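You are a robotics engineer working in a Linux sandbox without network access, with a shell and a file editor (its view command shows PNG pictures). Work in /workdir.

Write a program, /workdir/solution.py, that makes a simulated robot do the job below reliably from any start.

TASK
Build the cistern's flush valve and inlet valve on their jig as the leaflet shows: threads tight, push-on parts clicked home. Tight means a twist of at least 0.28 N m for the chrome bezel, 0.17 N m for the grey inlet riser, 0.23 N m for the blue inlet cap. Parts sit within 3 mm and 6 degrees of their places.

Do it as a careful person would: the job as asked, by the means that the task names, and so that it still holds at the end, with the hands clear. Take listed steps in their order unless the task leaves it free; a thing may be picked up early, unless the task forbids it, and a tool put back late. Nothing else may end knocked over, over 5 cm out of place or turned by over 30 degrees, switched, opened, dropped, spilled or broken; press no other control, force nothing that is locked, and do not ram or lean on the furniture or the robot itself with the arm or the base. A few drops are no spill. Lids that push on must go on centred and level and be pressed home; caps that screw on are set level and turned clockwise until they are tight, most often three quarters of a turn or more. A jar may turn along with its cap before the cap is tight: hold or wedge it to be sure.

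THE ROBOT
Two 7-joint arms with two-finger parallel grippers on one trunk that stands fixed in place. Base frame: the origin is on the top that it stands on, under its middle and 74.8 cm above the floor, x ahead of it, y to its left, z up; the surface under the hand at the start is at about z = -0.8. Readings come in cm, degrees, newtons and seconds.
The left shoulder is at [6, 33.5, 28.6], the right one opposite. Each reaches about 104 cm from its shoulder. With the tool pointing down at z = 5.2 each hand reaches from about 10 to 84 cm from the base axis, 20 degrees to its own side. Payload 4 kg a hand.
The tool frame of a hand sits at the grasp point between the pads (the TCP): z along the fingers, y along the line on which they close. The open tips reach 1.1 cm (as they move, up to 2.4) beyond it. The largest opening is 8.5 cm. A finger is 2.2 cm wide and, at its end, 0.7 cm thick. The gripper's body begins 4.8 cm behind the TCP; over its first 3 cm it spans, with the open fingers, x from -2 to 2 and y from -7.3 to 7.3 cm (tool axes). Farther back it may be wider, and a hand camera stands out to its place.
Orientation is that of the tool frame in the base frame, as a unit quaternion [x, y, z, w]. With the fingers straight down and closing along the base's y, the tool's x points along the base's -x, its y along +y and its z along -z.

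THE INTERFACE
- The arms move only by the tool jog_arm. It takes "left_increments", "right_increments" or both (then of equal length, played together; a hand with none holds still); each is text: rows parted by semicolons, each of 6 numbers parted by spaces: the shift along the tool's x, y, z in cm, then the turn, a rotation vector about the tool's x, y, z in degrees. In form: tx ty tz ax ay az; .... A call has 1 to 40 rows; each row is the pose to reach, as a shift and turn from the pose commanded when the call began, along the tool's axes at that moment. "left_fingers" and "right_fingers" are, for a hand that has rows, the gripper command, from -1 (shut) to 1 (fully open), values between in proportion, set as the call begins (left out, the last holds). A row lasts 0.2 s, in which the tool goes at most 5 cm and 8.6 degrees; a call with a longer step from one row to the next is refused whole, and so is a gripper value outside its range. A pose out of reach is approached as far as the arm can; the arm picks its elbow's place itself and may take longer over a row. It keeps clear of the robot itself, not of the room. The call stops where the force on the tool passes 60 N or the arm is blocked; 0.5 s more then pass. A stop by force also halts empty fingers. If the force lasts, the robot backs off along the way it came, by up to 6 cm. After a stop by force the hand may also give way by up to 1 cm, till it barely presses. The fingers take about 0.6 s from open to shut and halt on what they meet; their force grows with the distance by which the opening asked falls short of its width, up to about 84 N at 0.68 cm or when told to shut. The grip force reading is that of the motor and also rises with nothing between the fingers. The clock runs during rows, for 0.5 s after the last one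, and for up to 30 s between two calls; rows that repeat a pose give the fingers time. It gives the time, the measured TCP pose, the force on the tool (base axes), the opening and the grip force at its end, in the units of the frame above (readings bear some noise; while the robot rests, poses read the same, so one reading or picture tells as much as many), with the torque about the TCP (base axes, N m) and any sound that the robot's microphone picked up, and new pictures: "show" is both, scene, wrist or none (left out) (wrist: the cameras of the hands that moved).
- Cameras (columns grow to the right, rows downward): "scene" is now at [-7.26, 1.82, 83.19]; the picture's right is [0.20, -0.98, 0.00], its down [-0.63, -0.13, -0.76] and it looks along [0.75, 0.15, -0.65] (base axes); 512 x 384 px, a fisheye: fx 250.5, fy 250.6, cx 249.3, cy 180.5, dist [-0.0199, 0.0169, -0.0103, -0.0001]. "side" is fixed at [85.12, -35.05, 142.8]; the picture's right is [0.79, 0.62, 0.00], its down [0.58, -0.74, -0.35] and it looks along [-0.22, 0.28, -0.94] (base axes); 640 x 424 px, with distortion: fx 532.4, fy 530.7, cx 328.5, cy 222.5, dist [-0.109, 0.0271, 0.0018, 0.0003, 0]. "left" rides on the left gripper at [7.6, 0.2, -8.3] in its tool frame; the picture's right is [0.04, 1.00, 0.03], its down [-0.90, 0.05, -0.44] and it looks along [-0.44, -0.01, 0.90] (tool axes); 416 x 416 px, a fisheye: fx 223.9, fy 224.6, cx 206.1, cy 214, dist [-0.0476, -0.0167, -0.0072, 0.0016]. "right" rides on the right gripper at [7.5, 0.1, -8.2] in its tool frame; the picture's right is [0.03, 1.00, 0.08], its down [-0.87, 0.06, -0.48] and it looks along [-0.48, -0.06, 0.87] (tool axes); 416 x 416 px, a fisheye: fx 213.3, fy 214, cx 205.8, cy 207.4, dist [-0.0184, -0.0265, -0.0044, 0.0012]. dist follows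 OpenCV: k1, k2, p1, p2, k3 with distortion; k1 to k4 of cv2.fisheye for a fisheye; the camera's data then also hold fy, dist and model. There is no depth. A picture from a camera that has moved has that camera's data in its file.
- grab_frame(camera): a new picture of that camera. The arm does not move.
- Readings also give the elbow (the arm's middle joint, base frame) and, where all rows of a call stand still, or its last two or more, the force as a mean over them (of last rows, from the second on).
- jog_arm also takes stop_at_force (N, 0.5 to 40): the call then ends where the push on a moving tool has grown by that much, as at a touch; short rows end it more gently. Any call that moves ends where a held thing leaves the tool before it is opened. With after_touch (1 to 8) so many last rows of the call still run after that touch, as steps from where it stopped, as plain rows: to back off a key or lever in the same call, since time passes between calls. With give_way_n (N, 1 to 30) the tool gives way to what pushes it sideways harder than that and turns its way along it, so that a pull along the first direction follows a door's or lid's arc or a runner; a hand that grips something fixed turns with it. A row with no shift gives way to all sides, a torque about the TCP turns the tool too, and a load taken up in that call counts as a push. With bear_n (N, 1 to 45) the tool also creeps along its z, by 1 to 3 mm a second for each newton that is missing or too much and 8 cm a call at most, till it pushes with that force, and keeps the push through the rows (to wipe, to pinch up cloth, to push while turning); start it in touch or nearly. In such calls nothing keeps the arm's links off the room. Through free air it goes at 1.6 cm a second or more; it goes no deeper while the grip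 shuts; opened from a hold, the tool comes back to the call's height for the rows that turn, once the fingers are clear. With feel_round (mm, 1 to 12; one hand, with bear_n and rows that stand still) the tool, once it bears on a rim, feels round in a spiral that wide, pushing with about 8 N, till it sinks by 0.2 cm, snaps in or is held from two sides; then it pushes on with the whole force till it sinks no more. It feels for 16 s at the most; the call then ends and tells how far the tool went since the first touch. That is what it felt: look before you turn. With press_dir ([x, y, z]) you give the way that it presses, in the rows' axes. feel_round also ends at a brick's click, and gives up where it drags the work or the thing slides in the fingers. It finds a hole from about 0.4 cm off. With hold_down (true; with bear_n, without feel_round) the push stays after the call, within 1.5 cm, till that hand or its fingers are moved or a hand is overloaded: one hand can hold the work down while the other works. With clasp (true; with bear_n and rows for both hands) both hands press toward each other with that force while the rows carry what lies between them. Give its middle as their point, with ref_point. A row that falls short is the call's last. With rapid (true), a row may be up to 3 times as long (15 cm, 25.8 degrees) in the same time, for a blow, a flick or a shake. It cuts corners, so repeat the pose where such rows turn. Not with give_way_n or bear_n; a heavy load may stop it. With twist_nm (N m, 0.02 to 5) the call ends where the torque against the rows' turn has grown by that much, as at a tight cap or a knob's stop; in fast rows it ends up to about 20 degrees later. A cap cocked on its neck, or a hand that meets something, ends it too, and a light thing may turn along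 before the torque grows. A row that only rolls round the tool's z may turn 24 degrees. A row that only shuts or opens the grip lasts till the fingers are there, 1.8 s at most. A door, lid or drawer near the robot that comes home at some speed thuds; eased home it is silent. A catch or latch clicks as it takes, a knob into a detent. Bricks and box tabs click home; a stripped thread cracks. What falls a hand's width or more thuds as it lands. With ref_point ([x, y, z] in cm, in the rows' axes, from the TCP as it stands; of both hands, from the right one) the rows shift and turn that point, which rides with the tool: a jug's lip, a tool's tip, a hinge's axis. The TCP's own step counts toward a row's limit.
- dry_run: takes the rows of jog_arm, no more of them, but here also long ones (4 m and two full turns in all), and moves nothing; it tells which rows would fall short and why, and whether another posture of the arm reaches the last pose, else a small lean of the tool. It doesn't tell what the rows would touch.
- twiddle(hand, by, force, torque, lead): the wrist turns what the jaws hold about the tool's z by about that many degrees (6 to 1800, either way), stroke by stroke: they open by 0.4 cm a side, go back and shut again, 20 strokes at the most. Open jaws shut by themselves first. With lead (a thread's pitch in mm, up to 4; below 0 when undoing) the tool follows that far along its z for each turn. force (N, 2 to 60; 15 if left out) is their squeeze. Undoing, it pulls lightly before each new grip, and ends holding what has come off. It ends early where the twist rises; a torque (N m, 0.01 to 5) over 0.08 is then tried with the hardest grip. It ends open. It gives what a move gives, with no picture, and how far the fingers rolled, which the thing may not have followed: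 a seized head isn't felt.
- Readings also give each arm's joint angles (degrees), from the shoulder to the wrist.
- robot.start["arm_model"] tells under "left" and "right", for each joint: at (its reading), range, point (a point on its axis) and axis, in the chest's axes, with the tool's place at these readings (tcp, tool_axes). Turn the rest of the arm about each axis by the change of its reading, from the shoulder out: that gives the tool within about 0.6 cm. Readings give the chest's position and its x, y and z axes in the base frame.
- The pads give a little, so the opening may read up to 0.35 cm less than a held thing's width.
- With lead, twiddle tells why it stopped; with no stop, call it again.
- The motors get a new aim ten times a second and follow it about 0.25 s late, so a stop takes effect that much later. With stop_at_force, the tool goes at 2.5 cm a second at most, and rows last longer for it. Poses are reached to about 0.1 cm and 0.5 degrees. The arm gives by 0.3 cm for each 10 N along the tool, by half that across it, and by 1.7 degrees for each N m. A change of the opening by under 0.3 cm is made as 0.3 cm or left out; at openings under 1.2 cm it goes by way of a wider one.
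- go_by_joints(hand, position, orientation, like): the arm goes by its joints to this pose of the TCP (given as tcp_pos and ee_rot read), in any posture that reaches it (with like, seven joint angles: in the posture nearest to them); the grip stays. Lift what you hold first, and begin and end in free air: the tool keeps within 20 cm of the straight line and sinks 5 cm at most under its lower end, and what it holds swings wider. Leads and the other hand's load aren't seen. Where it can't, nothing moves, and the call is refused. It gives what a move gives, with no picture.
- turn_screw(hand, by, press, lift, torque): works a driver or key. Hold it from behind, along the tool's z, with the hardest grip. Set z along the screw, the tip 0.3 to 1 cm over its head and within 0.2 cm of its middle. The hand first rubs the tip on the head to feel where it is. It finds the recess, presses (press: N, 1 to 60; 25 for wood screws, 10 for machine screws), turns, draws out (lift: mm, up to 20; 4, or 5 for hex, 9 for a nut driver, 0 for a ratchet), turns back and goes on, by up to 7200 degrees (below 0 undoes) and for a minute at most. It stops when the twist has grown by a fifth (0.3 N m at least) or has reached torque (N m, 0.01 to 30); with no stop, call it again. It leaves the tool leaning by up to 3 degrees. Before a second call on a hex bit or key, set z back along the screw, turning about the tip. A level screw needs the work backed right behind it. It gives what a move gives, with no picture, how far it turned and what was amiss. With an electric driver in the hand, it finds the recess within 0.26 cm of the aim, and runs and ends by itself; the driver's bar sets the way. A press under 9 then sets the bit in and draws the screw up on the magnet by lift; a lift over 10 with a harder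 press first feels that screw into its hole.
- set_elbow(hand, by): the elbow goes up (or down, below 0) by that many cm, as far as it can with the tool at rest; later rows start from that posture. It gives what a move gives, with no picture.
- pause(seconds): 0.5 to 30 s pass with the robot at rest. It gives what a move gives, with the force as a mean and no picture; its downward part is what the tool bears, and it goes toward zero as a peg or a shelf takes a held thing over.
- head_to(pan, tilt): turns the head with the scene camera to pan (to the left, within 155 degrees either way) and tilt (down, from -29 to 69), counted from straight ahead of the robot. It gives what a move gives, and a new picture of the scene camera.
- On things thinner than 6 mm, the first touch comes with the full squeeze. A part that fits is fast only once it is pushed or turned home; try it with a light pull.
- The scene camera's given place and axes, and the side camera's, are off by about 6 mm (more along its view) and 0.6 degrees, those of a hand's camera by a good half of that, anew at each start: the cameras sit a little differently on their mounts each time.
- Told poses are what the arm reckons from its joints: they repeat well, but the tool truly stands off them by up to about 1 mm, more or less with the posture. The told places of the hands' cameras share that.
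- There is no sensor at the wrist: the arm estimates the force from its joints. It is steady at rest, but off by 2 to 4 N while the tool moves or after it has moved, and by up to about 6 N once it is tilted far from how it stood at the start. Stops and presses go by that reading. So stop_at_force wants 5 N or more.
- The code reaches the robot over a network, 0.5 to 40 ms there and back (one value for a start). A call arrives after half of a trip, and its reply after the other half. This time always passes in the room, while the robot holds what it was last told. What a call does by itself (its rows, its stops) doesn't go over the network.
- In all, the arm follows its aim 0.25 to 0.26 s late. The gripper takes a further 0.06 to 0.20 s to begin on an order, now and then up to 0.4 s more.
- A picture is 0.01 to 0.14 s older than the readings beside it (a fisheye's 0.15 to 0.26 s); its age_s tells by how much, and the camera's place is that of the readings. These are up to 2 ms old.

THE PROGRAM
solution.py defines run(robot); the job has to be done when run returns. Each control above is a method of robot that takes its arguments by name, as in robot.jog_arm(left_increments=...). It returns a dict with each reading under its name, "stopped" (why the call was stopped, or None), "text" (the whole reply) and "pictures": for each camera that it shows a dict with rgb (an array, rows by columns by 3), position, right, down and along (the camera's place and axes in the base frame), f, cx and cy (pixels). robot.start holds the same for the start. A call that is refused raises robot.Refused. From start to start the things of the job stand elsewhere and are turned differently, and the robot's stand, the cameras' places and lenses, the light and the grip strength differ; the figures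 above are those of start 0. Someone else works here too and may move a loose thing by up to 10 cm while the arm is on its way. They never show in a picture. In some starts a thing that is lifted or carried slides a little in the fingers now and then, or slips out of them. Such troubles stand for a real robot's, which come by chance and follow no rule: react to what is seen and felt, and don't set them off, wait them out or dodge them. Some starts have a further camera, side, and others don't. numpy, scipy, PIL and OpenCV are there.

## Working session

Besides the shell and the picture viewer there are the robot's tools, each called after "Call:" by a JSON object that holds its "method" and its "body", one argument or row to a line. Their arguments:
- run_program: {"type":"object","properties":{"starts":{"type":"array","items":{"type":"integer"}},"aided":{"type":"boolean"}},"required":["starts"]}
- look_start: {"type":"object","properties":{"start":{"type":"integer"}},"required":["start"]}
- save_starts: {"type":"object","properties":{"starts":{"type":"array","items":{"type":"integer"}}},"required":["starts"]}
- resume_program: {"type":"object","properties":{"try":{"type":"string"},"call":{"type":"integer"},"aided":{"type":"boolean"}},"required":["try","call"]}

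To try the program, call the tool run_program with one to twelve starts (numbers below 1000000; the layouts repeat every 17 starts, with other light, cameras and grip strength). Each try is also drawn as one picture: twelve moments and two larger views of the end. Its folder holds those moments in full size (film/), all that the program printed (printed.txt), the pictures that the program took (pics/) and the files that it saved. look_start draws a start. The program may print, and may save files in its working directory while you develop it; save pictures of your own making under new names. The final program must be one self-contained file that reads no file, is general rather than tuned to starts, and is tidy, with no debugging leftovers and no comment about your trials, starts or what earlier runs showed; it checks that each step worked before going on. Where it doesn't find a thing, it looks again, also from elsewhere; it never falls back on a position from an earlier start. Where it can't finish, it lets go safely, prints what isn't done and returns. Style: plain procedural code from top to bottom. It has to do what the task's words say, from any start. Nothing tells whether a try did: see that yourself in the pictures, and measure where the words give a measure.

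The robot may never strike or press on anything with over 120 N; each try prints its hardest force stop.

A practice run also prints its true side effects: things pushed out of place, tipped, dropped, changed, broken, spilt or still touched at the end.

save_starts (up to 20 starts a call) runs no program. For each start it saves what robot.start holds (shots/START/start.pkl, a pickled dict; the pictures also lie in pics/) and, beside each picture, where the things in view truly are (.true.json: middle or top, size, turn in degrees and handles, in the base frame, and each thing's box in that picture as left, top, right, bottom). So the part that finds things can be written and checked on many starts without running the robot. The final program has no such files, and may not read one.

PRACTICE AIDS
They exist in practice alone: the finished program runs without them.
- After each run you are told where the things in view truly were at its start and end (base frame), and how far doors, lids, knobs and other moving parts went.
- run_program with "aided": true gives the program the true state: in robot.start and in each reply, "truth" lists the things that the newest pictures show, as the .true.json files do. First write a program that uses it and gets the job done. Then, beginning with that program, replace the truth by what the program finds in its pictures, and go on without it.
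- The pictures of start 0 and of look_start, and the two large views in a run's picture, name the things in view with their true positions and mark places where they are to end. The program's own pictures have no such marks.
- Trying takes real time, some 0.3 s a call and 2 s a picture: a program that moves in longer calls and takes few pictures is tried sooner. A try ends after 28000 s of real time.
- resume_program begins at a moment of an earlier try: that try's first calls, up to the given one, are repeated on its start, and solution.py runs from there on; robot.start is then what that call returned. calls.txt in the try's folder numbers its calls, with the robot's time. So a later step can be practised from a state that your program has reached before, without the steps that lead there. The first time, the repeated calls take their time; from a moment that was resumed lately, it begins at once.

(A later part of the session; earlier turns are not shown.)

View /tmp/side.png

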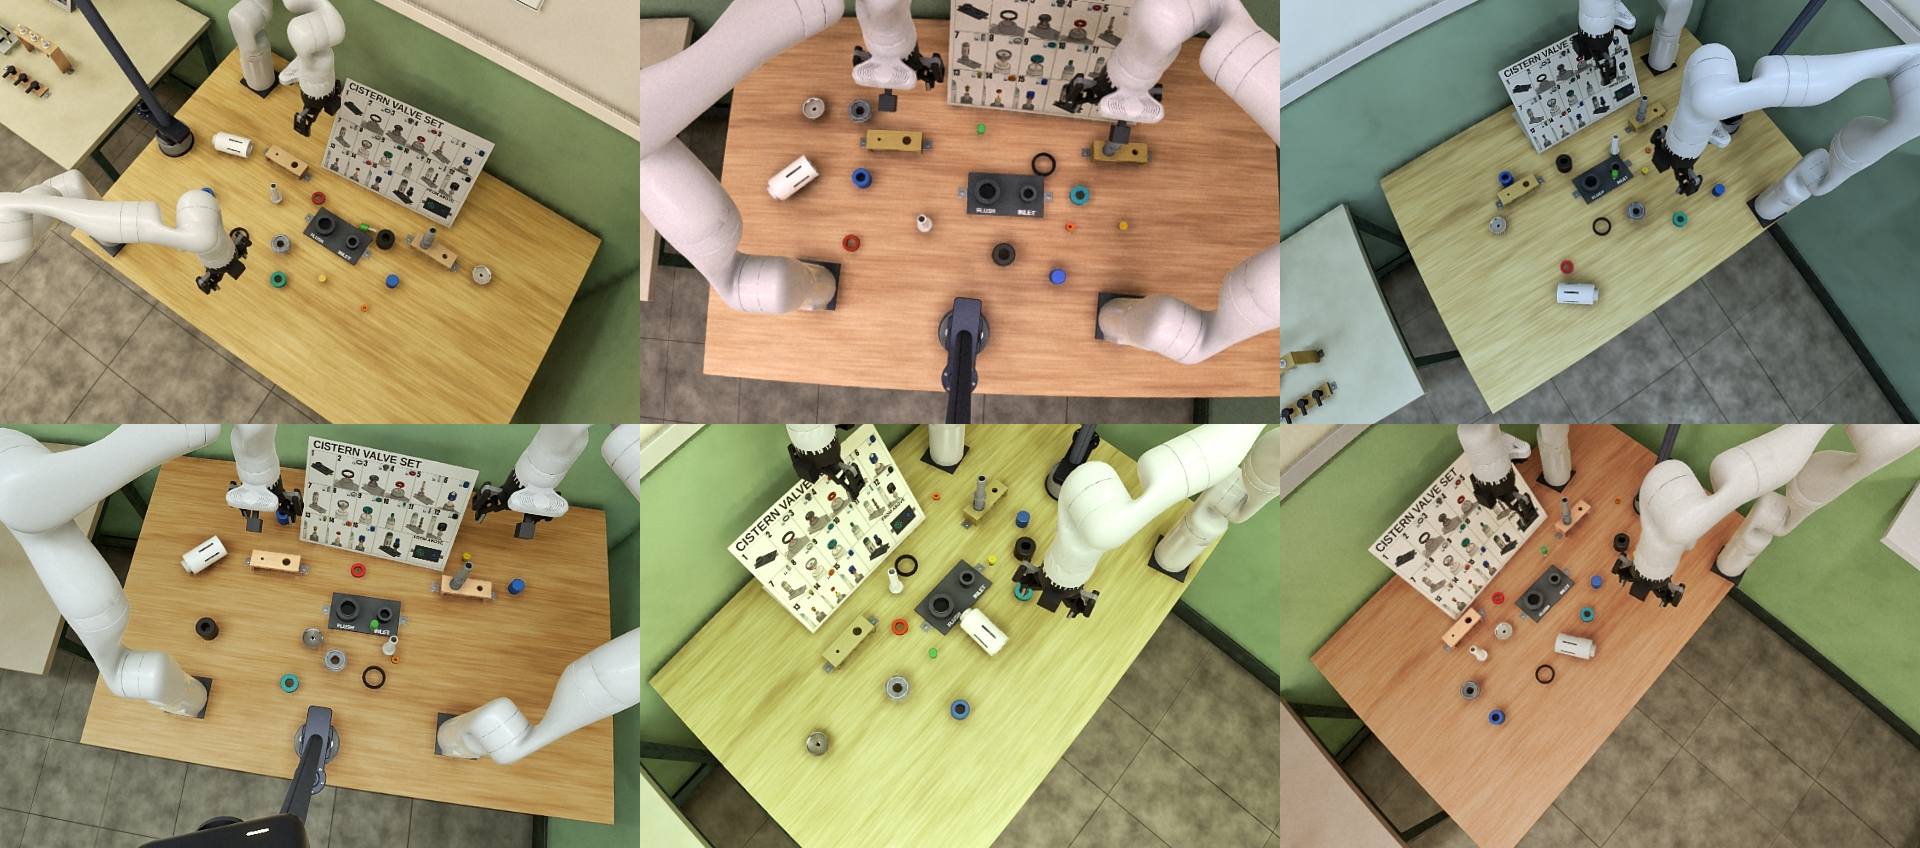

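```bash
cd /workdir && cat > /tmp/a.py <<'E'
import pickle, json, numpy as np, glob
A=[]
for i in range(17):
    T={}
    for f in glob.glob(f'shots/{i}/pics/*.true.json'):
        for t in json.load(open(f))['things']: T[t['name']]=t
    A.append(T)
for n in A[0]:
    print(n)
    for i,T in enumerate(A):
        t=T[n]
        print('  ',i,t['centre'],t.get('size',''),t.get('yaw',''),t.get('tilt',''),t.get('foot_top_z',t.get('top_z')), {k:v for k,v in t.items() if k not in('name','centre','size','yaw','tilt','foot_top_z','top_z','box','corners')} or '')
E
python3 /tmp/a.py | tr -d ',' 
```

```text
black base gasket
   0 [36.0 -11.6 -0.5]    -0.1 
   1 [38.3 -13.7 -0.4]    -0.1 
   2 [56.8 12.3 -0.2]    0.2 
   3 [17.8 -11.6 0.1]    0.4 
   4 [41.1 -25.6 0.1]    0.4 
   5 [66.5 0.8 -0.1]    0.2 
   6 [30.5 -24.6 0.1]    0.5 
   7 [37.8 -21.1 0.1]    0.4 
   8 [55.9 -11.6 -0.1]    0.2 
   9 [42.8 -1.5 -0.1]    0.2 
   10 [50.8 13.3 0.1]    0.4 
   11 [23.3 -0.5 0.3]    0.6 
   12 [71.4 30.7 -0.2]    0.1 
   13 [57.3 7.9 0.0]    0.3 
   14 [34.3 -23.6 -0.4]    0.0 
   15 [68.0 9.5 -0.1]    0.3 
   16 [10.0 -4.0 -0.2]    0.1 
red flush seal
   0 [46.4 11.6 -0.5]    -0.1 
   1 [16.2 26.5 -0.4]    -0.1 
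   2 [72.2 18.2 -0.2]    0.2 
   3 [45.9 -4.0 0.1]    0.4 
   4 [55.8 -18.9 0.1]    0.4 
   5 [54.0 -24.7 -0.1]    0.2 
   6 [48.7 -15.7 0.1]    0.5 
   7 [58.4 14.9 0.1]    0.4 
   8 [43.3 -14.5 -0.1]    0.2 
   9 [41.7 5.8 -0.1]    0.2 
   10 [74.4 -24.2 0.1]    0.4 
   11 [22.0 10.8 0.3]    0.6 
   12 [98.7 22.9 -0.2]    0.1 
   13 [48.1 0.0 0.0]    0.3 
   14 [43.2 2.9 -0.4]    0.0 
   15 [29.8 6.9 -0.1]    0.3 
   16 [17.0 -13.5 -0.2]    0.1 
white overflow tube
   0 [37.0 3.8 4.2] [3.3 3.3 10.1] -126.0 0 [-0.8 9.3] 
   1 [21.9 10.9 4.1] [3.2 3.2 9.7] -35.0 0 [-0.8 8.9] 
   2 [40.6 -8.2 4.6] [3.4 3.4 10.3] -113.0 0 [-0.6 9.7] 
   3 [25.3 -14.4 4.8] [3.4 3.4 10.3] -117.0 0 [-0.3 10.0] 
   4 [47.7 -24.5 4.8] [3.4 3.4 10.3] 7.0 0 [-0.3 10.0] 
   5 [71.5 -18.0 4.6] [3.3 3.3 10.2] -35.0 0 [-0.5 9.6] 
   6 [39.6 29.1 4.9] [3.4 3.4 10.4] 25.0 0 [-0.3 10.1] 
   7 [23.6 -7.3 4.7] [3.2 3.2 9.9] -5.0 0 [-0.3 9.6] 
   8 [14.5 -10.5 4.5] [3.2 3.2 9.9] 115.0 0 [-0.5 9.4] 
   9 [37.3 -12.0 5.2] [3.2 3.2 9.9] -125.0 0 [0.3 10.2] 
   10 [73.2 -2.1 4.6] [3.2 3.2 9.7] -117.0 0 [-0.3 9.4] 
   11 [26.2 13.7 5.1] [3.4 3.4 10.4] 81.0 0 [-0.1 10.3] 
   12 [52.6 13.3 4.3] [3.2 3.2 9.8] -113.0 0 [-0.6 9.2] 
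   13 [55.0 -21.7 4.6] [3.2 3.2 9.8] -41.0 0 [-0.4 9.5] 
   14 [18.8 -6.7 4.4] [3.3 3.3 10.2] 127.0 0 [-0.8 9.5] 
   15 [61.4 -2.0 4.6] [3.4 3.4 10.3] -5.0 0 [-0.5 9.8] 
   16 [12.2 17.5 4.4] [3.3 3.3 10.0] -32.0 0 [-0.6 9.3] 
blue float
   0 [20.7 -8.1 0.9] [4.1 4.1 3.5] 81.0 0 [-0.8 2.7] 
   1 [30.4 25.8 0.9] [3.9 3.9 3.4] -93.0 0 [-0.8 2.6] 
   2 [76.2 -16.0 1.2] [4.2 4.2 3.6] 132.0 0 [-0.6 3.0] 
   3 [58.7 18.3 1.5] [4.2 4.2 3.6] 134.0 0 [-0.3 3.2] 
   4 [66.6 3.0 1.5] [4.2 4.2 3.6] -180.0 0 [-0.3 3.3] 
   5 [84.0 -4.0 1.2] [4.1 4.1 3.5] -142.0 0 [-0.5 3.0] 
   6 [31.8 36.6 1.5] [4.2 4.2 3.6] 28.0 0 [-0.3 3.3] 
   7 [28.3 28.3 1.4] [4.0 4.0 3.4] -5.0 0 [-0.3 3.1] 
   8 [27.8 16.9 1.2] [4.0 4.0 3.4] -158.0 0 [-0.5 2.9] 
   9 [53.3 28.8 1.2] [4.0 4.0 3.4] -18.0 0 [-0.5 2.9] 
   10 [95.6 -5.5 1.4] [3.9 3.9 3.4] -162.0 0 [-0.3 3.1] 
   11 [45.2 -3.6 1.7] [4.2 4.2 3.6] -7.0 0 [-0.1 3.5] 
   12 [39.0 9.7 1.1] [3.9 3.9 3.4] -65.0 0 [-0.6 2.8] 
   13 [2.2 -10.8 1.3] [4.0 4.0 3.4] 167.0 0 [-0.4 3.0] 
   14 [10.4 -4.7 1.0] [4.1 4.1 3.5] 142.0 0 [-0.8 2.8] 
   15 [32.7 -16.0 1.3] [4.1 4.1 3.6] -7.0 0 [-0.5 3.1] 
   16 [24.3 -18.0 1.1] [4.0 4.0 3.4] -13.0 0 [-0.6 2.8] 
green centre button
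   0 [63.5 12.8 0.1] [1.9 1.9 4.9] -71.0 90 [-1.2 1.5] 
   1 [43.8 1.0 1.5] [1.9 1.9 4.7] 151.0 0 [-0.8 3.9] 
   2 [45.6 0.4 2.7] [2.0 2.0 5.0] -165.0 0 [0.2 5.2] 
   3 [30.0 -9.8 2.9] [2.0 2.0 4.9] 168.0 0 [0.5 5.4] 
   4 [58.4 -8.3 2.2] [2.0 2.0 5.0] -15.0 0 [-0.3 4.6] 
   5 [34.0 -19.8 1.9] [2.0 2.0 4.9] 64.0 0 [-0.5 4.4] 
   6 [34.2 21.0 0.7] [2.0 2.0 5.0] -81.0 90 [-0.7 2.1] 
   7 [61.5 -0.2 2.1] [1.9 1.9 4.8] 109.0 0 [-0.3 4.5] 
   8 [59.0 9.8 1.9] [1.9 1.9 4.8] -89.0 0 [-0.5 4.3] 
   9 [50.1 -7.8 1.9] [1.9 1.9 4.8] -56.0 0 [-0.5 4.3] 
   10 [76.2 20.8 2.0] [1.9 1.9 4.7] 68.0 0 [-0.3 4.4] 
   11 [42.6 -16.7 2.4] [2.0 2.0 5.0] 177.0 0 [-0.1 4.9] 
   12 [68.3 4.4 1.8] [1.9 1.9 4.7] 21.0 0 [-0.6 4.1] 
   13 [65.9 9.9 2.0] [1.9 1.9 4.7] 75.0 0 [-0.4 4.4] 
   14 [37.3 -0.9 1.7] [2.0 2.0 4.9] -136.0 0 [-0.8 4.2] 
   15 [65.5 8.9 2.7] [2.0 2.0 4.9] 129.0 1 [0.3 5.2] 
   16 [10.8 6.1 1.8] [1.9 1.9 4.8] 0.0 0 [-0.6 4.2] 
black float cup
   0 [69.4 12.6 1.1] [5.1 5.1 3.9] -52.0 0 [-0.8 3.0] 
   1 [17.2 -6.6 1.1] [4.9 4.9 3.7] 90.0 0 [-0.8 2.9] 
   2 [57.4 -11.6 1.4] [5.2 5.2 4.0] -170.0 0 [-0.6 3.4] 
   3 [23.6 31.7 1.7] [5.1 5.1 4.0] -77.0 0 [-0.3 3.6] 
   4 [23.8 -1.4 1.7] [5.2 5.2 4.0] -108.0 0 [-0.3 3.7] 
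   5 [18.6 -0.6 1.4] [5.1 5.1 3.9] 173.0 0 [-0.5 3.4] 
   6 [34.5 3.6 1.7] [5.2 5.2 4.0] 63.0 0 [-0.3 3.7] 
   7 [59.5 -10.0 1.6] [5.0 5.0 3.8] 84.0 0 [-0.3 3.5] 
   8 [65.3 14.0 1.4] [5.0 5.0 3.8] -139.0 0 [-0.5 3.3] 
   9 [18.7 -5.2 1.4] [5.0 5.0 3.8] 19.0 0 [-0.5 3.3] 
   10 [49.0 -15.0 1.6] [4.8 4.8 3.7] -62.0 0 [-0.3 3.4] 
   11 [21.9 -9.5 1.9] [5.2 5.2 4.0] 153.0 0 [-0.1 3.9] 
   12 [24.7 4.1 1.3] [4.9 4.9 3.8] 148.0 0 [-0.6 3.2] 
   13 [68.6 -35.4 1.5] [4.9 4.9 3.8] 172.0 0 [-0.4 3.4] 
   14 [45.6 -16.8 1.2] [5.1 5.1 3.9] -84.0 0 [-0.8 3.2] 
   15 [50.1 4.4 1.5] [5.1 5.1 3.9] -84.0 0 [-0.5 3.4] 
   16 [-1.1 17.4 1.3] [5.0 5.0 3.8] 90.0 0 [-0.6 3.2] 
yellow inlet filter
   0 [62.4 -7.1 0.8] [1.9 1.9 3.2] 159.0 0 [-0.8 2.4] 
   1 [26.2 -32.0 0.7] [1.9 1.9 3.1] 76.0 0 [-0.8 2.3] 
   2 [35.8 3.3 1.0] [2.0 2.0 3.3] -97.0 0 [-0.6 2.7] 
   3 [53.5 -32.0 1.3] [2.0 2.0 3.3] -53.0 0 [-0.3 2.9] 
   4 [30.4 -7.2 1.3] [2.0 2.0 3.3] -89.0 0 [-0.3 3.0] 
   5 [19.9 5.4 1.1] [2.0 2.0 3.2] 122.0 0 [-0.5 2.7] 
   6 [57.6 -39.3 1.3] [2.0 2.0 3.3] 114.0 0 [-0.3 3.0] 
   7 [78.7 25.9 1.3] [1.9 1.9 3.1] 1.0 0 [-0.3 2.9] 
   8 [78.2 -3.3 1.1] [1.9 1.9 3.1] -149.0 0 [-0.5 2.6] 
   9 [26.8 -30.3 1.1] [1.9 1.9 3.1] -153.0 0 [-0.5 2.6] 
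   10 [24.7 -19.3 1.3] [1.9 1.9 3.1] -84.0 0 [-0.3 2.8] 
   11 [36.7 -9.0 2.3] [2.0 2.0 3.3] 103.0 0 [0.7 4.0] 
   12 [25.3 -3.4 1.0] [1.9 1.9 3.1] -122.0 0 [-0.6 2.5] 
   13 [15.8 -8.8 0.5] [1.9 1.9 3.1] 157.0 79 [-1.1 2.1] 
   14 [55.0 -26.8 0.9] [2.0 2.0 3.2] -84.0 0 [-0.8 2.5] 
   15 [36.4 -1.5 1.9] [2.0 2.0 3.3] 162.0 0 [0.3 3.5] 
   16 [34.9 -25.7 1.0] [1.9 1.9 3.2] 53.0 0 [-0.6 2.5] 
orange diaphragm
   0 [76.2 -6.3 -0.4] [1.9 1.9 0.9] 134.0 0 [-0.8 0.0] 
   1 [25.0 -20.6 -0.4] [1.9 1.9 0.8] 47.0 0 [-0.8 0.0] 
   2 [30.3 -3.1 -0.1] [2.0 2.0 0.9] 90.0 0 [-0.6 0.3] 
   3 [23.0 -16.4 0.1] [2.0 2.0 0.9] 75.0 0 [-0.3 0.6] 
   4 [20.0 -28.6 0.1] [2.0 2.0 0.9] 151.0 0 [-0.3 0.6] 
   5 [4.5 -9.6 -0.1] [2.0 2.0 0.9] 178.0 0 [-0.5 0.4] 
   6 [16.3 13.9 0.1] [2.0 2.0 0.9] 20.0 0 [-0.3 0.6] 
   7 [82.4 -3.7 0.1] [1.9 1.9 0.9] 27.0 0 [-0.3 0.6] 
   8 [81.2 -7.9 -0.1] [1.9 1.9 0.9] -127.0 0 [-0.5 0.4] 
   9 [21.2 -22.3 -0.1] [1.9 1.9 0.9] -15.0 0 [-0.5 0.4] 
   10 [45.4 5.4 0.1] [1.9 1.9 0.8] -67.0 0 [-0.3 0.6] 
   11 [36.5 -49.0 0.3] [2.0 2.0 0.9] 114.0 0 [-0.1 0.8] 
   12 [19.5 23.0 -0.2] [1.9 1.9 0.8] -111.0 0 [-0.6 0.3] 
   13 [28.3 -1.8 0.1] [1.9 1.9 0.9] 136.0 0 [-0.4 0.5] 
   14 [53.1 -19.3 -0.3] [2.0 2.0 0.9] 73.0 0 [-0.8 0.1] 
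   15 [64.1 -7.6 -0.1] [2.0 2.0 0.9] 95.0 0 [-0.5 0.4] 
   16 [39.2 -26.9 -0.2] [1.9 1.9 0.9] -28.0 0 [-0.6 0.2] 
grey valve seat
   0 [47.5 -6.6 1.3] [5.6 5.6 4.3] -80.0 0 [-0.8 3.4] 
   1 [45.3 28.1 1.3] [5.4 5.4 4.1] -49.0 0 [-0.8 3.3] 
   2 [45.8 13.9 1.6] [5.8 5.8 4.4] 9.0 0 [-0.6 3.8] 
   3 [20.0 -1.5 1.9] [5.7 5.7 4.4] -162.0 0 [-0.3 4.0] 
   4 [69.1 -11.4 1.9] [5.8 5.8 4.4] 135.0 0 [-0.3 4.0] 
   5 [81.6 -14.5 1.6] [5.7 5.7 4.3] -111.0 0 [-0.5 3.8] 
   6 [25.3 -15.8 1.9] [5.8 5.8 4.4] -73.0 0 [-0.3 4.1] 
   7 [42.6 5.8 1.8] [5.5 5.5 4.2] 150.0 0 [-0.3 3.9] 
   8 [62.9 -8.6 1.6] [5.5 5.5 4.2] -167.0 0 [-0.5 3.7] 
   9 [23.4 5.0 1.6] [5.5 5.5 4.2] 13.0 0 [-0.5 3.7] 
   10 [32.7 8.4 1.8] [5.4 5.4 4.1] 22.0 0 [-0.3 3.8] 
   11 [14.8 -19.9 2.1] [5.8 5.8 4.4] -72.0 0 [-0.1 4.3] 
   12 [59.4 23.3 1.5] [5.4 5.4 4.1] -134.0 0 [-0.6 3.5] 
   13 [33.7 -22.8 1.7] [5.5 5.5 4.2] -102.0 0 [-0.4 3.8] 
   14 [38.9 -15.1 1.4] [5.7 5.7 4.3] 115.0 0 [-0.8 3.6] 
   15 [35.3 12.5 1.7] [5.7 5.7 4.3] -119.0 0 [-0.5 3.8] 
   16 [51.8 -5.9 1.5] [5.6 5.6 4.2] 55.0 0 [-0.6 3.6] 
white valve tower
   0 [15.6 8.8 2.0] [5.6 5.6 11.3] 21.0 90 [-0.8 4.8] 
   1 [28.5 41.2 1.9] [5.4 5.4 10.8] -47.0 90 [-0.8 4.6] 
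   2 [73.0 27.0 2.3] [5.8 5.8 11.5] 148.0 90 [-0.6 5.2] 
   3 [43.0 37.1 2.6] [5.7 5.7 11.5] -46.0 90 [-0.3 5.4] 
   4 [48.0 -1.0 2.6] [5.8 5.8 11.5] 73.0 90 [-0.3 5.4] 
   5 [55.2 4.7 2.3] [5.7 5.7 11.3] 108.0 90 [-0.5 5.2] 
   6 [12.3 -7.7 2.6] [5.8 5.8 11.6] 125.0 90 [-0.3 5.5] 
   7 [26.9 6.5 2.5] [5.5 5.5 11.1] 168.0 90 [-0.3 5.2] 
   8 [21.4 -14.1 2.3] [5.5 5.5 11.1] 163.0 90 [-0.5 5.0] 
   9 [22.2 30.7 2.3] [5.5 5.5 11.0] -128.0 90 [-0.5 5.0] 
   10 [82.1 -4.6 2.4] [5.4 5.4 10.8] -52.0 90 [-0.3 5.1] 
   11 [22.8 28.3 2.8] [5.8 5.8 11.6] 42.0 90 [-0.1 5.7] 
   12 [81.3 16.2 2.1] [5.4 5.4 10.9] -134.0 90 [-0.6 4.9] 
   13 [44.3 -21.2 2.4] [5.5 5.5 11.0] 161.0 90 [-0.4 5.1] 
   14 [19.5 19.3 2.1] [5.7 5.7 11.4] -179.0 90 [-0.8 4.9] 
   15 [85.4 6.2 2.4] [5.7 5.7 11.4] 75.0 90 [-0.5 5.2] 
   16 [20.5 1.9 2.2] [5.6 5.6 11.1] 49.0 90 [-0.6 4.9] 
chrome bezel
   0 [96.5 20.6 0.2] [5.2 5.2 2.1] 35.0 0 [-0.8 1.3] 
   1 [45.4 39.2 0.2] [5.0 5.0 2.1] 86.0 0 [-0.8 1.3] 
   2 [85.0 -3.2 0.5] [5.4 5.4 2.2] -59.0 0 [-0.6 1.6] 
   3 [25.2 4.9 0.8] [5.3 5.3 2.2] -18.0 0 [-0.3 1.9] 
   4 [88.3 -21.1 0.8] [5.4 5.4 2.2] 37.0 0 [-0.3 1.9] 
   5 [62.0 -16.5 0.6] [5.3 5.3 2.1] -64.0 0 [-0.5 1.6] 
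   6 [61.2 -29.2 0.8] [5.4 5.4 2.2] -149.0 0 [-0.3 1.9] 
   7 [9.3 -11.0 0.8] [5.1 5.1 2.1] 171.0 0 [-0.3 1.8] 
   8 [11.8 -3.0 0.5] [5.2 5.2 2.1] 50.0 0 [-0.5 1.6] 
   9 [39.4 16.2 0.5] [5.1 5.1 2.1] 146.0 0 [-0.5 1.6] 
   10 [16.7 -26.0 0.7] [5.0 5.0 2.0] -96.0 0 [-0.3 1.8] 
   11 [37.4 25.5 1.0] [5.4 5.4 2.2] -140.0 0 [-0.1 2.1] 
   12 [53.9 -4.0 0.4] [5.1 5.1 2.1] -52.0 0 [-0.6 1.5] 
   13 [82.6 -23.4 0.7] [5.1 5.1 2.1] -37.0 0 [-0.4 1.7] 
   14 [17.9 0.5 0.3] [5.3 5.3 2.2] -16.0 0 [-0.8 1.4] 
   15 [51.3 -13.0 0.6] [5.3 5.3 2.2] -88.0 0 [-0.5 1.7] 
   16 [33.2 5.6 0.4] [5.2 5.2 2.1] -72.0 0 [-0.6 1.5] 
teal ring button
   0 [52.8 -14.4 -0.1] [4.4 4.4 1.5] -126.0 0 [-0.8 0.6] 
   1 [32.1 -22.1 -0.1] [4.2 4.2 1.4] 90.0 0 [-0.8 0.6] 
   2 [34.4 22.4 0.2] [4.5 4.5 1.5] -13.0 0 [-0.6 0.9] 
   3 [13.2 8.8 0.4] [4.5 4.5 1.5] 30.0 0 [-0.3 1.2] 
   4 [33.8 3.2 0.4] [4.5 4.5 1.5] -177.0 0 [-0.3 1.2] 
   5 [44.6 2.2 0.2] [4.4 4.4 1.5] 173.0 0 [-0.5 0.9] 
   6 [20.7 23.8 0.4] [4.5 4.5 1.5] 45.0 0 [-0.3 1.2] 
   7 [72.5 -2.1 0.4] [4.3 4.3 1.4] -124.0 0 [-0.3 1.1] 
   8 [73.0 -4.8 0.2] [4.3 4.3 1.4] -135.0 0 [-0.5 0.9] 
   9 [32.2 -22.3 0.2] [4.3 4.3 1.4] -166.0 0 [-0.5 0.9] 
   10 [61.0 -8.0 0.4] [4.2 4.2 1.4] 43.0 0 [-0.3 1.1] 
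   11 [24.3 -24.7 0.6] [4.5 4.5 1.5] -50.0 0 [-0.1 1.4] 
   12 [84.2 30.7 0.1] [4.3 4.3 1.4] -66.0 0 [-0.6 0.8] 
   13 [16.0 -4.7 0.3] [4.3 4.3 1.4] -73.0 0 [-0.4 1.1] 
   14 [60.2 -15.9 0.0] [4.5 4.5 1.5] -101.0 0 [-0.8 0.7] 
   15 [16.1 3.7 0.2] [4.5 4.5 1.5] -108.0 0 [-0.5 1.0] 
   16 [42.3 -1.7 0.1] [4.3 4.3 1.4] -56.0 0 [-0.6 0.8] 
grey inlet riser
   0 [79.1 17.9 7.5] [3.1 3.1 12.8] 4.0 0 [1.1 13.9] 
   1 [42.4 -27.4 7.2] [3.0 3.0 12.3] -86.0 0 [1.1 13.4] 
   2 [27.4 -13.5 7.9] [3.2 3.2 13.1] -176.0 0 [1.4 14.5] 
   3 [44.3 -29.3 8.2] [3.2 3.2 13.1] -90.0 0 [1.7 14.7] 
   4 [19.0 -16.7 8.2] [3.2 3.2 13.1] 167.0 0 [1.7 14.8] 
   5 [21.5 -19.1 7.9] [3.1 3.1 12.9] 169.0 0 [1.4 14.3] 
   6 [52.6 -28.8 8.3] [3.2 3.2 13.2] -75.0 0 [1.7 14.9] 
   7 [76.5 19.9 7.9] [3.1 3.1 12.6] 5.0 0 [1.6 14.2] 
   8 [80.2 11.4 7.7] [3.1 3.1 12.6] -1.0 0 [1.4 14.0] 
   9 [42.9 -27.8 7.7] [3.0 3.0 12.6] -94.0 0 [1.4 14.0] 
   10 [24.1 -13.8 7.7] [3.0 3.0 12.3] 180.0 0 [1.6 13.9] 
   11 [40.8 -33.0 8.5] [3.2 3.2 13.2] -96.0 0 [1.9 15.1] 
   12 [28.4 -10.4 7.5] [3.0 3.0 12.4] -167.0 0 [1.3 13.7] 
   13 [18.8 -18.2 7.8] [3.0 3.0 12.5] 170.0 0 [1.5 14.0] 
   14 [72.4 -4.0 7.7] [3.1 3.1 13.0] -14.0 0 [1.2 14.2] 
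   15 [20.7 -14.6 8.0] [3.2 3.2 13.0] 178.0 0 [1.5 14.5] 
   16 [60.7 -16.2 7.6] [3.1 3.1 12.6] -38.0 0 [1.3 13.9] 
blue inlet cap
   0 [77.9 4.1 0.8] [3.3 3.3 3.2] 86.0 0 [-0.8 2.4] 
   1 [13.8 -18.6 0.7] [3.2 3.2 3.1] 144.0 0 [-0.8 2.3] 
   2 [18.1 20.4 1.0] [3.4 3.4 3.3] -69.0 0 [-0.6 2.7] 
   3 [47.1 -45.8 1.3] [3.4 3.4 3.3] 73.0 0 [-0.3 2.9] 
   4 [16.1 -5.4 1.3] [3.4 3.4 3.3] 72.0 0 [-0.3 3.0] 
   5 [34.2 -0.6 1.1] [3.3 3.3 3.2] 37.0 0 [-0.5 2.7] 
   6 [44.4 -33.6 1.3] [3.4 3.4 3.3] -70.0 0 [-0.3 3.0] 
   7 [88.2 34.1 1.3] [3.2 3.2 3.1] -154.0 0 [-0.3 2.9] 
   8 [70.4 6.1 1.1] [3.2 3.2 3.1] 7.0 0 [-0.5 2.6] 
   9 [25.9 -10.9 1.1] [3.2 3.2 3.1] -148.0 0 [-0.5 2.6] 
   10 [36.6 -10.9 1.3] [3.2 3.2 3.1] 44.0 0 [-0.3 2.8] 
   11 [29.2 -28.6 1.5] [3.4 3.4 3.3] 132.0 0 [-0.1 3.2] 
   12 [51.3 25.6 1.0] [3.2 3.2 3.1] 60.0 0 [-0.6 2.5] 
   13 [21.4 -13.7 1.2] [3.2 3.2 3.1] 122.0 0 [-0.4 2.8] 
   14 [67.8 -17.0 0.9] [3.3 3.3 3.2] -9.0 0 [-0.8 2.5] 
   15 [14.4 -24.2 1.1] [3.4 3.4 3.3] -25.0 0 [-0.5 2.8] 
   16 [31.5 -33.8 1.0] [3.3 3.3 3.2] 31.0 0 [-0.6 2.5] 
leaflet
   0 [59.6 33.1 12.4] [41.9 19.2 26.5] 10.0 0 [-0.8 25.6] 
   1 [60.0 -12.4 12.9] [43.5 20.0 27.5] -90.0 0 [-0.8 26.7] 
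   2 [42.8 -30.9 12.7] [42.1 19.3 26.6] -176.0 0 [-0.6 26.0] 
   3 [59.7 -7.6 12.2] [39.5 18.1 25.0] -95.0 0 [-0.3 24.6] 
   4 [45.0 -41.4 12.6] [41.0 18.8 25.9] 168.0 0 [-0.3 25.6] 
   5 [43.1 -39.7 13.8] [45.4 20.8 28.7] 174.0 0 [-0.5 28.2] 
   6 [62.6 -1.8 12.5] [40.7 18.7 25.7] -67.0 0 [-0.3 25.4] 
   7 [53.7 35.6 12.5] [40.3 18.5 25.5] 5.0 0 [-0.3 25.2] 
   8 [57.5 29.7 13.7] [45.1 20.7 28.5] 0.0 0 [-0.5 28.0] 
   9 [63.5 -10.8 12.2] [40.2 18.5 25.4] -92.0 0 [-0.5 24.9] 
   10 [46.2 -31.3 13.6] [43.8 20.1 27.7] 180.0 0 [-0.3 27.4] 
   11 [60.0 -11.5 12.3] [39.3 18.0 24.8] -89.0 0 [-0.1 24.7] 
   12 [60.4 -21.7 12.4] [41.2 18.9 26.0] -166.0 0 [-0.6 25.4] 
   13 [41.3 -40.9 13.0] [42.4 19.4 26.8] 168.0 0 [-0.4 26.4] 
   14 [62.6 17.8 11.6] [39.2 18.0 24.8] -18.0 0 [-0.8 24.0] 
   15 [43.4 -31.3 12.1] [39.9 18.3 25.2] 180.0 0 [-0.5 24.7] 
   16 [64.7 6.3 11.9] [39.6 18.1 25.0] -38.0 0 [-0.6 24.4] 
```

```bash
mkdir -p /workdir/dev && cd /workdir && cat > dev/base0.py <<'E'
import numpy as np, cv2, pickle
from scipy.spatial.transform import Rotation as Rot

S = {}
def note(r):
    S['r'] = r
    return r
def pose(h):
    r = S['r']
    return np.array(r[h+'_tcp_pos'], float), Rot.from_quat(r[h+'_ee_rot']).as_matrix()
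DOWN = np.array([[-1.,0,0],[0,1,0],[0,0,-1]])
def rz(a): return Rot.from_euler('z', a, degrees=True).as_matrix()
def ry(a): return Rot.from_euler('y', a, degrees=True).as_matrix()
def rx(a): return Rot.from_euler('x', a, degrees=True).as_matrix()
def fmt(rows): return '; '.join(' '.join('%.4f' % v for v in r) for r in rows)
def move(h, p, R=None, step=4.0, turn=7.5, fingers=None, **kw):
    p0, R0 = pose(h)
    if R is None: R = R0
    d = R0.T @ (np.array(p, float) - p0)
    w = Rot.from_matrix(R0.T @ R).as_rotvec(degrees=True)
    n = int(max(1, np.ceil(np.linalg.norm(d)/step), np.ceil(np.linalg.norm(w)/turn)))
    n = min(n, 40)
    rows = [np.r_[d, w]*(i+1)/n for i in range(n)]
    kw[h+'_increments'] = fmt(rows)
    if fingers is not None: kw[h+'_fingers'] = fingers
    r = note(S['robot'].jog_arm(**kw))
    p1, R1 = pose(h)
    e = np.linalg.norm(p1-p)
    if r['stopped'] or e > 0.3: print('move', h, np.round(p,1), 'err', round(e,2), r['stopped'])
    return r
def cam_in_tool(h):
    s = S['robot'].start
    c = s['pictures'][h]
    p = np.array(s[h+'_tcp_pos']); R = Rot.from_quat(s[h+'_ee_rot']).as_matrix()
    return R.T @ (c['position']-p), R.T @ np.c_[c['right'], c['down'], c['along']]
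def grab(h):
    r = S['robot'].grab_frame(camera=h)
    return r['pictures'][h]
E
cat > dev/e1.py <<'E'
def run(robot):
    S['robot'] = robot; note(robot.start)
    T = {t['name']: t for t in robot.start['truth']}
    L = T['leaflet']; c = np.array(L['centre'])
    h = 'right'
    move('left', [40, 35, 35])
    n = np.array([-0.82, 0, 0.57]); up = np.array([0.57, 0, 0.82]); side = np.array([0, 1., 0])
    R = ry(-28) @ DOWN
    cp, cR = cam_in_tool(h)
    r = move(h, c + n*32 - R@cp, R)
    print(r['text'])
    print(r.keys())
    r = robot.grab_frame(camera=h); print(r['text']); print(r.keys())
    for v in (9, 1, -7):
        for u in ((17.5, 10.5, 3.5, -3.5, -10.5, -17.5) if v != 1 else (-17.5,-10.5,-3.5,3.5,10.5,17.5)):
            move(h, c + n*15 + up*v + side*u - R@cp, R)
            grab(h)
    move(h, c + n*32 - R@cp, R)
E
cat dev/base0.py dev/e1.py > solution.py
```

```text
(no output)
```

Call:
{"method": "run_program", "body": {
  "starts": [1],
  "aided": true
}}

```text
start 1: the program ran to its end; ended at 23 s after 40 calls; force stops 0; side effects: none; picture: runs/002_start1/film.png
truly, at the start (base frame, cm): black base gasket middle [38.3, -13.7, -0.4]; red flush seal middle [16.2, 26.5, -0.4]; white overflow tube middle [21.9, 10.9, 4.1], turned -35.0 degrees; blue float middle [30.4, 25.8, 0.9], turned -93.0 degrees; green centre button middle [43.8, 1.0, 1.5], turned 151.0 degrees; black float cup middle [17.2, -6.6, 1.1], turned 90.0 degrees; yellow inlet filter middle [26.2, -32.0, 0.7], turned 76.0 degrees; orange diaphragm middle [25.0, -20.6, -0.4], turned 47.0 degrees; grey valve seat middle [45.3, 28.1, 1.3], turned -49.0 degrees; white valve tower middle [28.5, 41.2, 1.9], turned -47.0 degrees; chrome bezel middle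 [45.4, 39.2, 0.2], turned 86.0 degrees; teal ring button middle [32.1, -22.1, -0.1], turned 90.0 degrees; grey inlet riser middle [42.4, -27.4, 7.2], turned -86.0 degrees; blue inlet cap middle [13.8, -18.6, 0.7], turned 144.0 degrees; leaflet middle [60.0, -12.4, 12.9], turned -90.0 degrees
truly, at the end (base frame, cm): black base gasket middle [38.3, -13.7, -0.4]; red flush seal middle [16.2, 26.5, -0.4]; white overflow tube middle [21.9, 10.9, 4.1], turned -35.0 degrees; blue float middle [30.4, 25.8, 0.9], turned -93.0 degrees; green centre button middle [43.8, 1.0, 1.5], turned 151.0 degrees; black float cup middle [17.2, -6.6, 1.1], turned 90.0 degrees; yellow inlet filter middle [26.2, -32.0, 0.7], turned 76.0 degrees; orange diaphragm middle [25.0, -20.6, -0.4], turned 47.0 degrees; grey valve seat middle [45.3, 28.1, 1.3], turned -49.0 degrees; white valve tower middle [28.5, 41.2, 1.9], turned -47.0 degrees; chrome bezel middle [45.4, 39.2, 0.2], turned 86.0 degrees; teal ring button middle [32.1, -22.1, -0.1], turned 90.0 degrees; grey inlet riser middle [42.4, -27.4, 7.2], turned -86.0 degrees; blue inlet cap middle [13.8, -18.6, 0.7], turned 144.0 degrees; leaflet middle [61.3, -12.3, 12.9], turned -91.0 degrees
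clock: 3.5
left_tcp_pos: [39.94, 35.02, 35.02]
left_ee_rot: [0.0, 1.0, 0.0, 0.0]
left_contact_force: [0.0, -1.5, 1.5]
left_ft_torque: [0.16, 0.01, 0.05]
left_width: 8.51
left_gripper_force: 0.1
left_joint angles: [-52.8, 8.9, -56.9, 93.1, 7.6, 82.1, 175.2]
left_elbow: [9.0, 38.3, 70.19]
right_tcp_pos: [44.76, -12.21, 27.4]
right_ee_rot: [-0.001, 0.97, 0.0, 0.244]
right_contact_force: [-0.6, -1.6, -1.4]
right_ft_torque: [0.29, -0.21, 0.36]
right_width: 8.51
right_gripper_force: 0.1
right_joint angles: [1.1, 10.1, -45.2, 112.6, 38.7, 45.7, 111.4]
right_elbow: [13.0, -33.59, 70.1]
right joints allow a turn about the tool's z of: [290.0, -90.0]
chest position: [-0.0, 0.01, 28.55]
chest axes: [[1.0, 0.0, 0.0], [0.0, 1.0, 0.0], [0.0, 0.0, 1.0]]
head pan, tilt: [25.7, 52.4]
dict_keys(['stopped', 'text', 'clock', 'left_tcp_pos', 'left_ee_rot', 'left_contact_force', 'left_ft_torque', 'left_width', 'left_gripper_force', 'left_joint angles', 'left_elbow', 'right_tcp_pos', 'right_ee_rot', 'right_contact_force', 'right_ft_torque', 'right_width', 'right_gripper_force', 'right_joint angles', 'right_elbow', "right joints allow a turn about the tool's z of", 'chest position', 'chest axes', 'head pan, tilt', 'truth', 'pictures'])
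taken
dict_keys(['stopped', 'text', 'taken', 'truth', 'pictures'])
```

```bash
cd /workdir && ls runs/002_start1 runs/002_start1/pics; head -8 runs/002_start1/calls.txt | cut -c1-300
```

```text
runs/002_start1:
calls.txt
film
film.png
pics
printed.txt
solution.py

runs/002_start1/pics:
000_left.json
000_left.png
000_right.json
000_right.png
000_scene.json
000_scene.png
000_side.json
000_side.png
003_right.json
003_right.png
006_right.json
006_right.png
008_right.json
008_right.png
010_right.json
010_right.png
012_right.json
012_right.png
014_right.json
014_right.png
016_right.json
016_right.png
019_right.json
019_right.png
021_right.json
021_right.png
023_right.json
023_right.png
025_right.json
025_right.png
027_right.json
027_right.png
029_right.json
029_right.png
032_right.json
032_right.png
034_right.json
034_right.png
036_right.json
036_right.png
038_right.json
038_right.png
040_right.json
040_right.png
042_right.json
042_right.png
1 2.1 s jog_arm
2 3.5 s jog_arm
3 3.5 s grab_frame
4 5.5 s jog_arm
5 5.5 s grab_frame
6 6.4 s jog_arm
7 6.4 s grab_frame
8 7.3 s jog_arm
```

View /workdir/runs/002_start1/film.png

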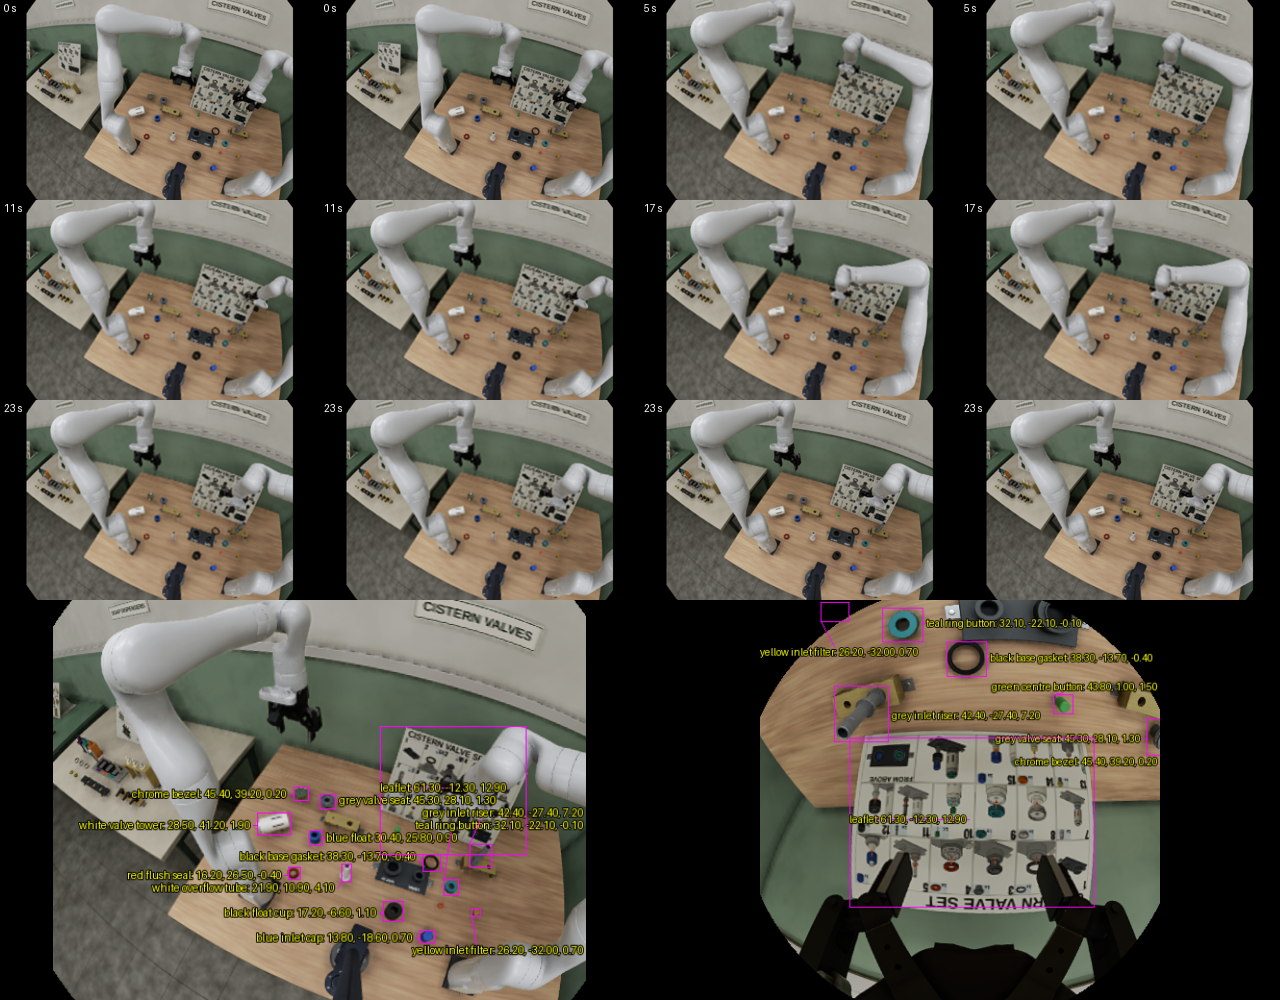

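```bash
cd /workdir && cat > dev/vt.py <<'E'
import numpy as np, cv2, json, glob
from PIL import Image
def load(p):
    c=json.load(open(p.replace('.png','.json')))
    for k in ('position','right','down','along','dist'): c[k]=np.array(c[k],float)
    c['rgb']=np.array(Image.open(p).convert('RGB')); return c
def project(c,P):
    d=np.asarray(P,float)-c['position']
    x,y,z=d@c['right'],d@c['down'],d@c['along']
    k=c['dist']
    if c['model']=='fisheye':
        r=np.hypot(x,y)+1e-9; t=np.arctan2(r,z); t2=t*t
        td=t*(1+t2*(k[0]+t2*(k[1]+t2*(k[2]+t2*k[3]))))
        td=np.where(t>1.25,10,td)
        u,v=x*td/r,y*td/r
    else:
        a,b=x/z,y/z; r2=a*a+b*b; g=1+r2*(k[0]+r2*(k[1]+r2*k[4]))
        u=a*g+2*k[2]*a*b+k[3]*(r2+2*a*a); v=b*g+k[2]*(r2+2*b*b)+2*k[3]*a*b
    return np.stack([c['f']*u+c['cx'],c['fy']*v+c['cy']],-1)
def plane(c,o,ex,ey,w,h,s):
    U,V=np.meshgrid((np.arange(int(w*s))-w*s/2)/s,(np.arange(int(h*s))-h*s/2)/s)
    P=np.asarray(o)+U[...,None]*np.asarray(ex)+V[...,None]*np.asarray(ey)
    uv=project(c,P).astype(np.float32)
    return cv2.remap(c['rgb'],uv[...,0],uv[...,1],cv2.INTER_CUBIC)
def tile(ims,n,path):
    h=max(i.shape[0] for i in ims); w=max(i.shape[1] for i in ims)
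    W=np.zeros((h*((len(ims)+n-1)//n),w*n,3),np.uint8)
    for i,m in enumerate(ims): W[(i//n)*h:(i//n)*h+m.shape[0],(i%n)*w:(i%n)*w+m.shape[1]]=m
    Image.fromarray(W).save(path)
E
cat > /tmp/a.py <<'E'
import sys; sys.path.insert(0,'/workdir/dev')
from vt import *
fs=sorted(glob.glob('runs/002_start1/pics/*_right.png'))[2:]
n = np.array([-0.82, 0, 0.57]); up = np.array([0.57, 0, 0.82])
ims=[]
for f in fs:
    c=load(f); ims.append(plane(c,c['position']-n*15,[0,-1,0],-up,13,13,40))
ims=ims[:6]+ims[6:12][::-1]+ims[12:]
for k in range(3): tile(ims[6*k:6*k+6],3,f'/tmp/l{k}.png')
E
python3 /tmp/a.py
```

```text
(no output)
```

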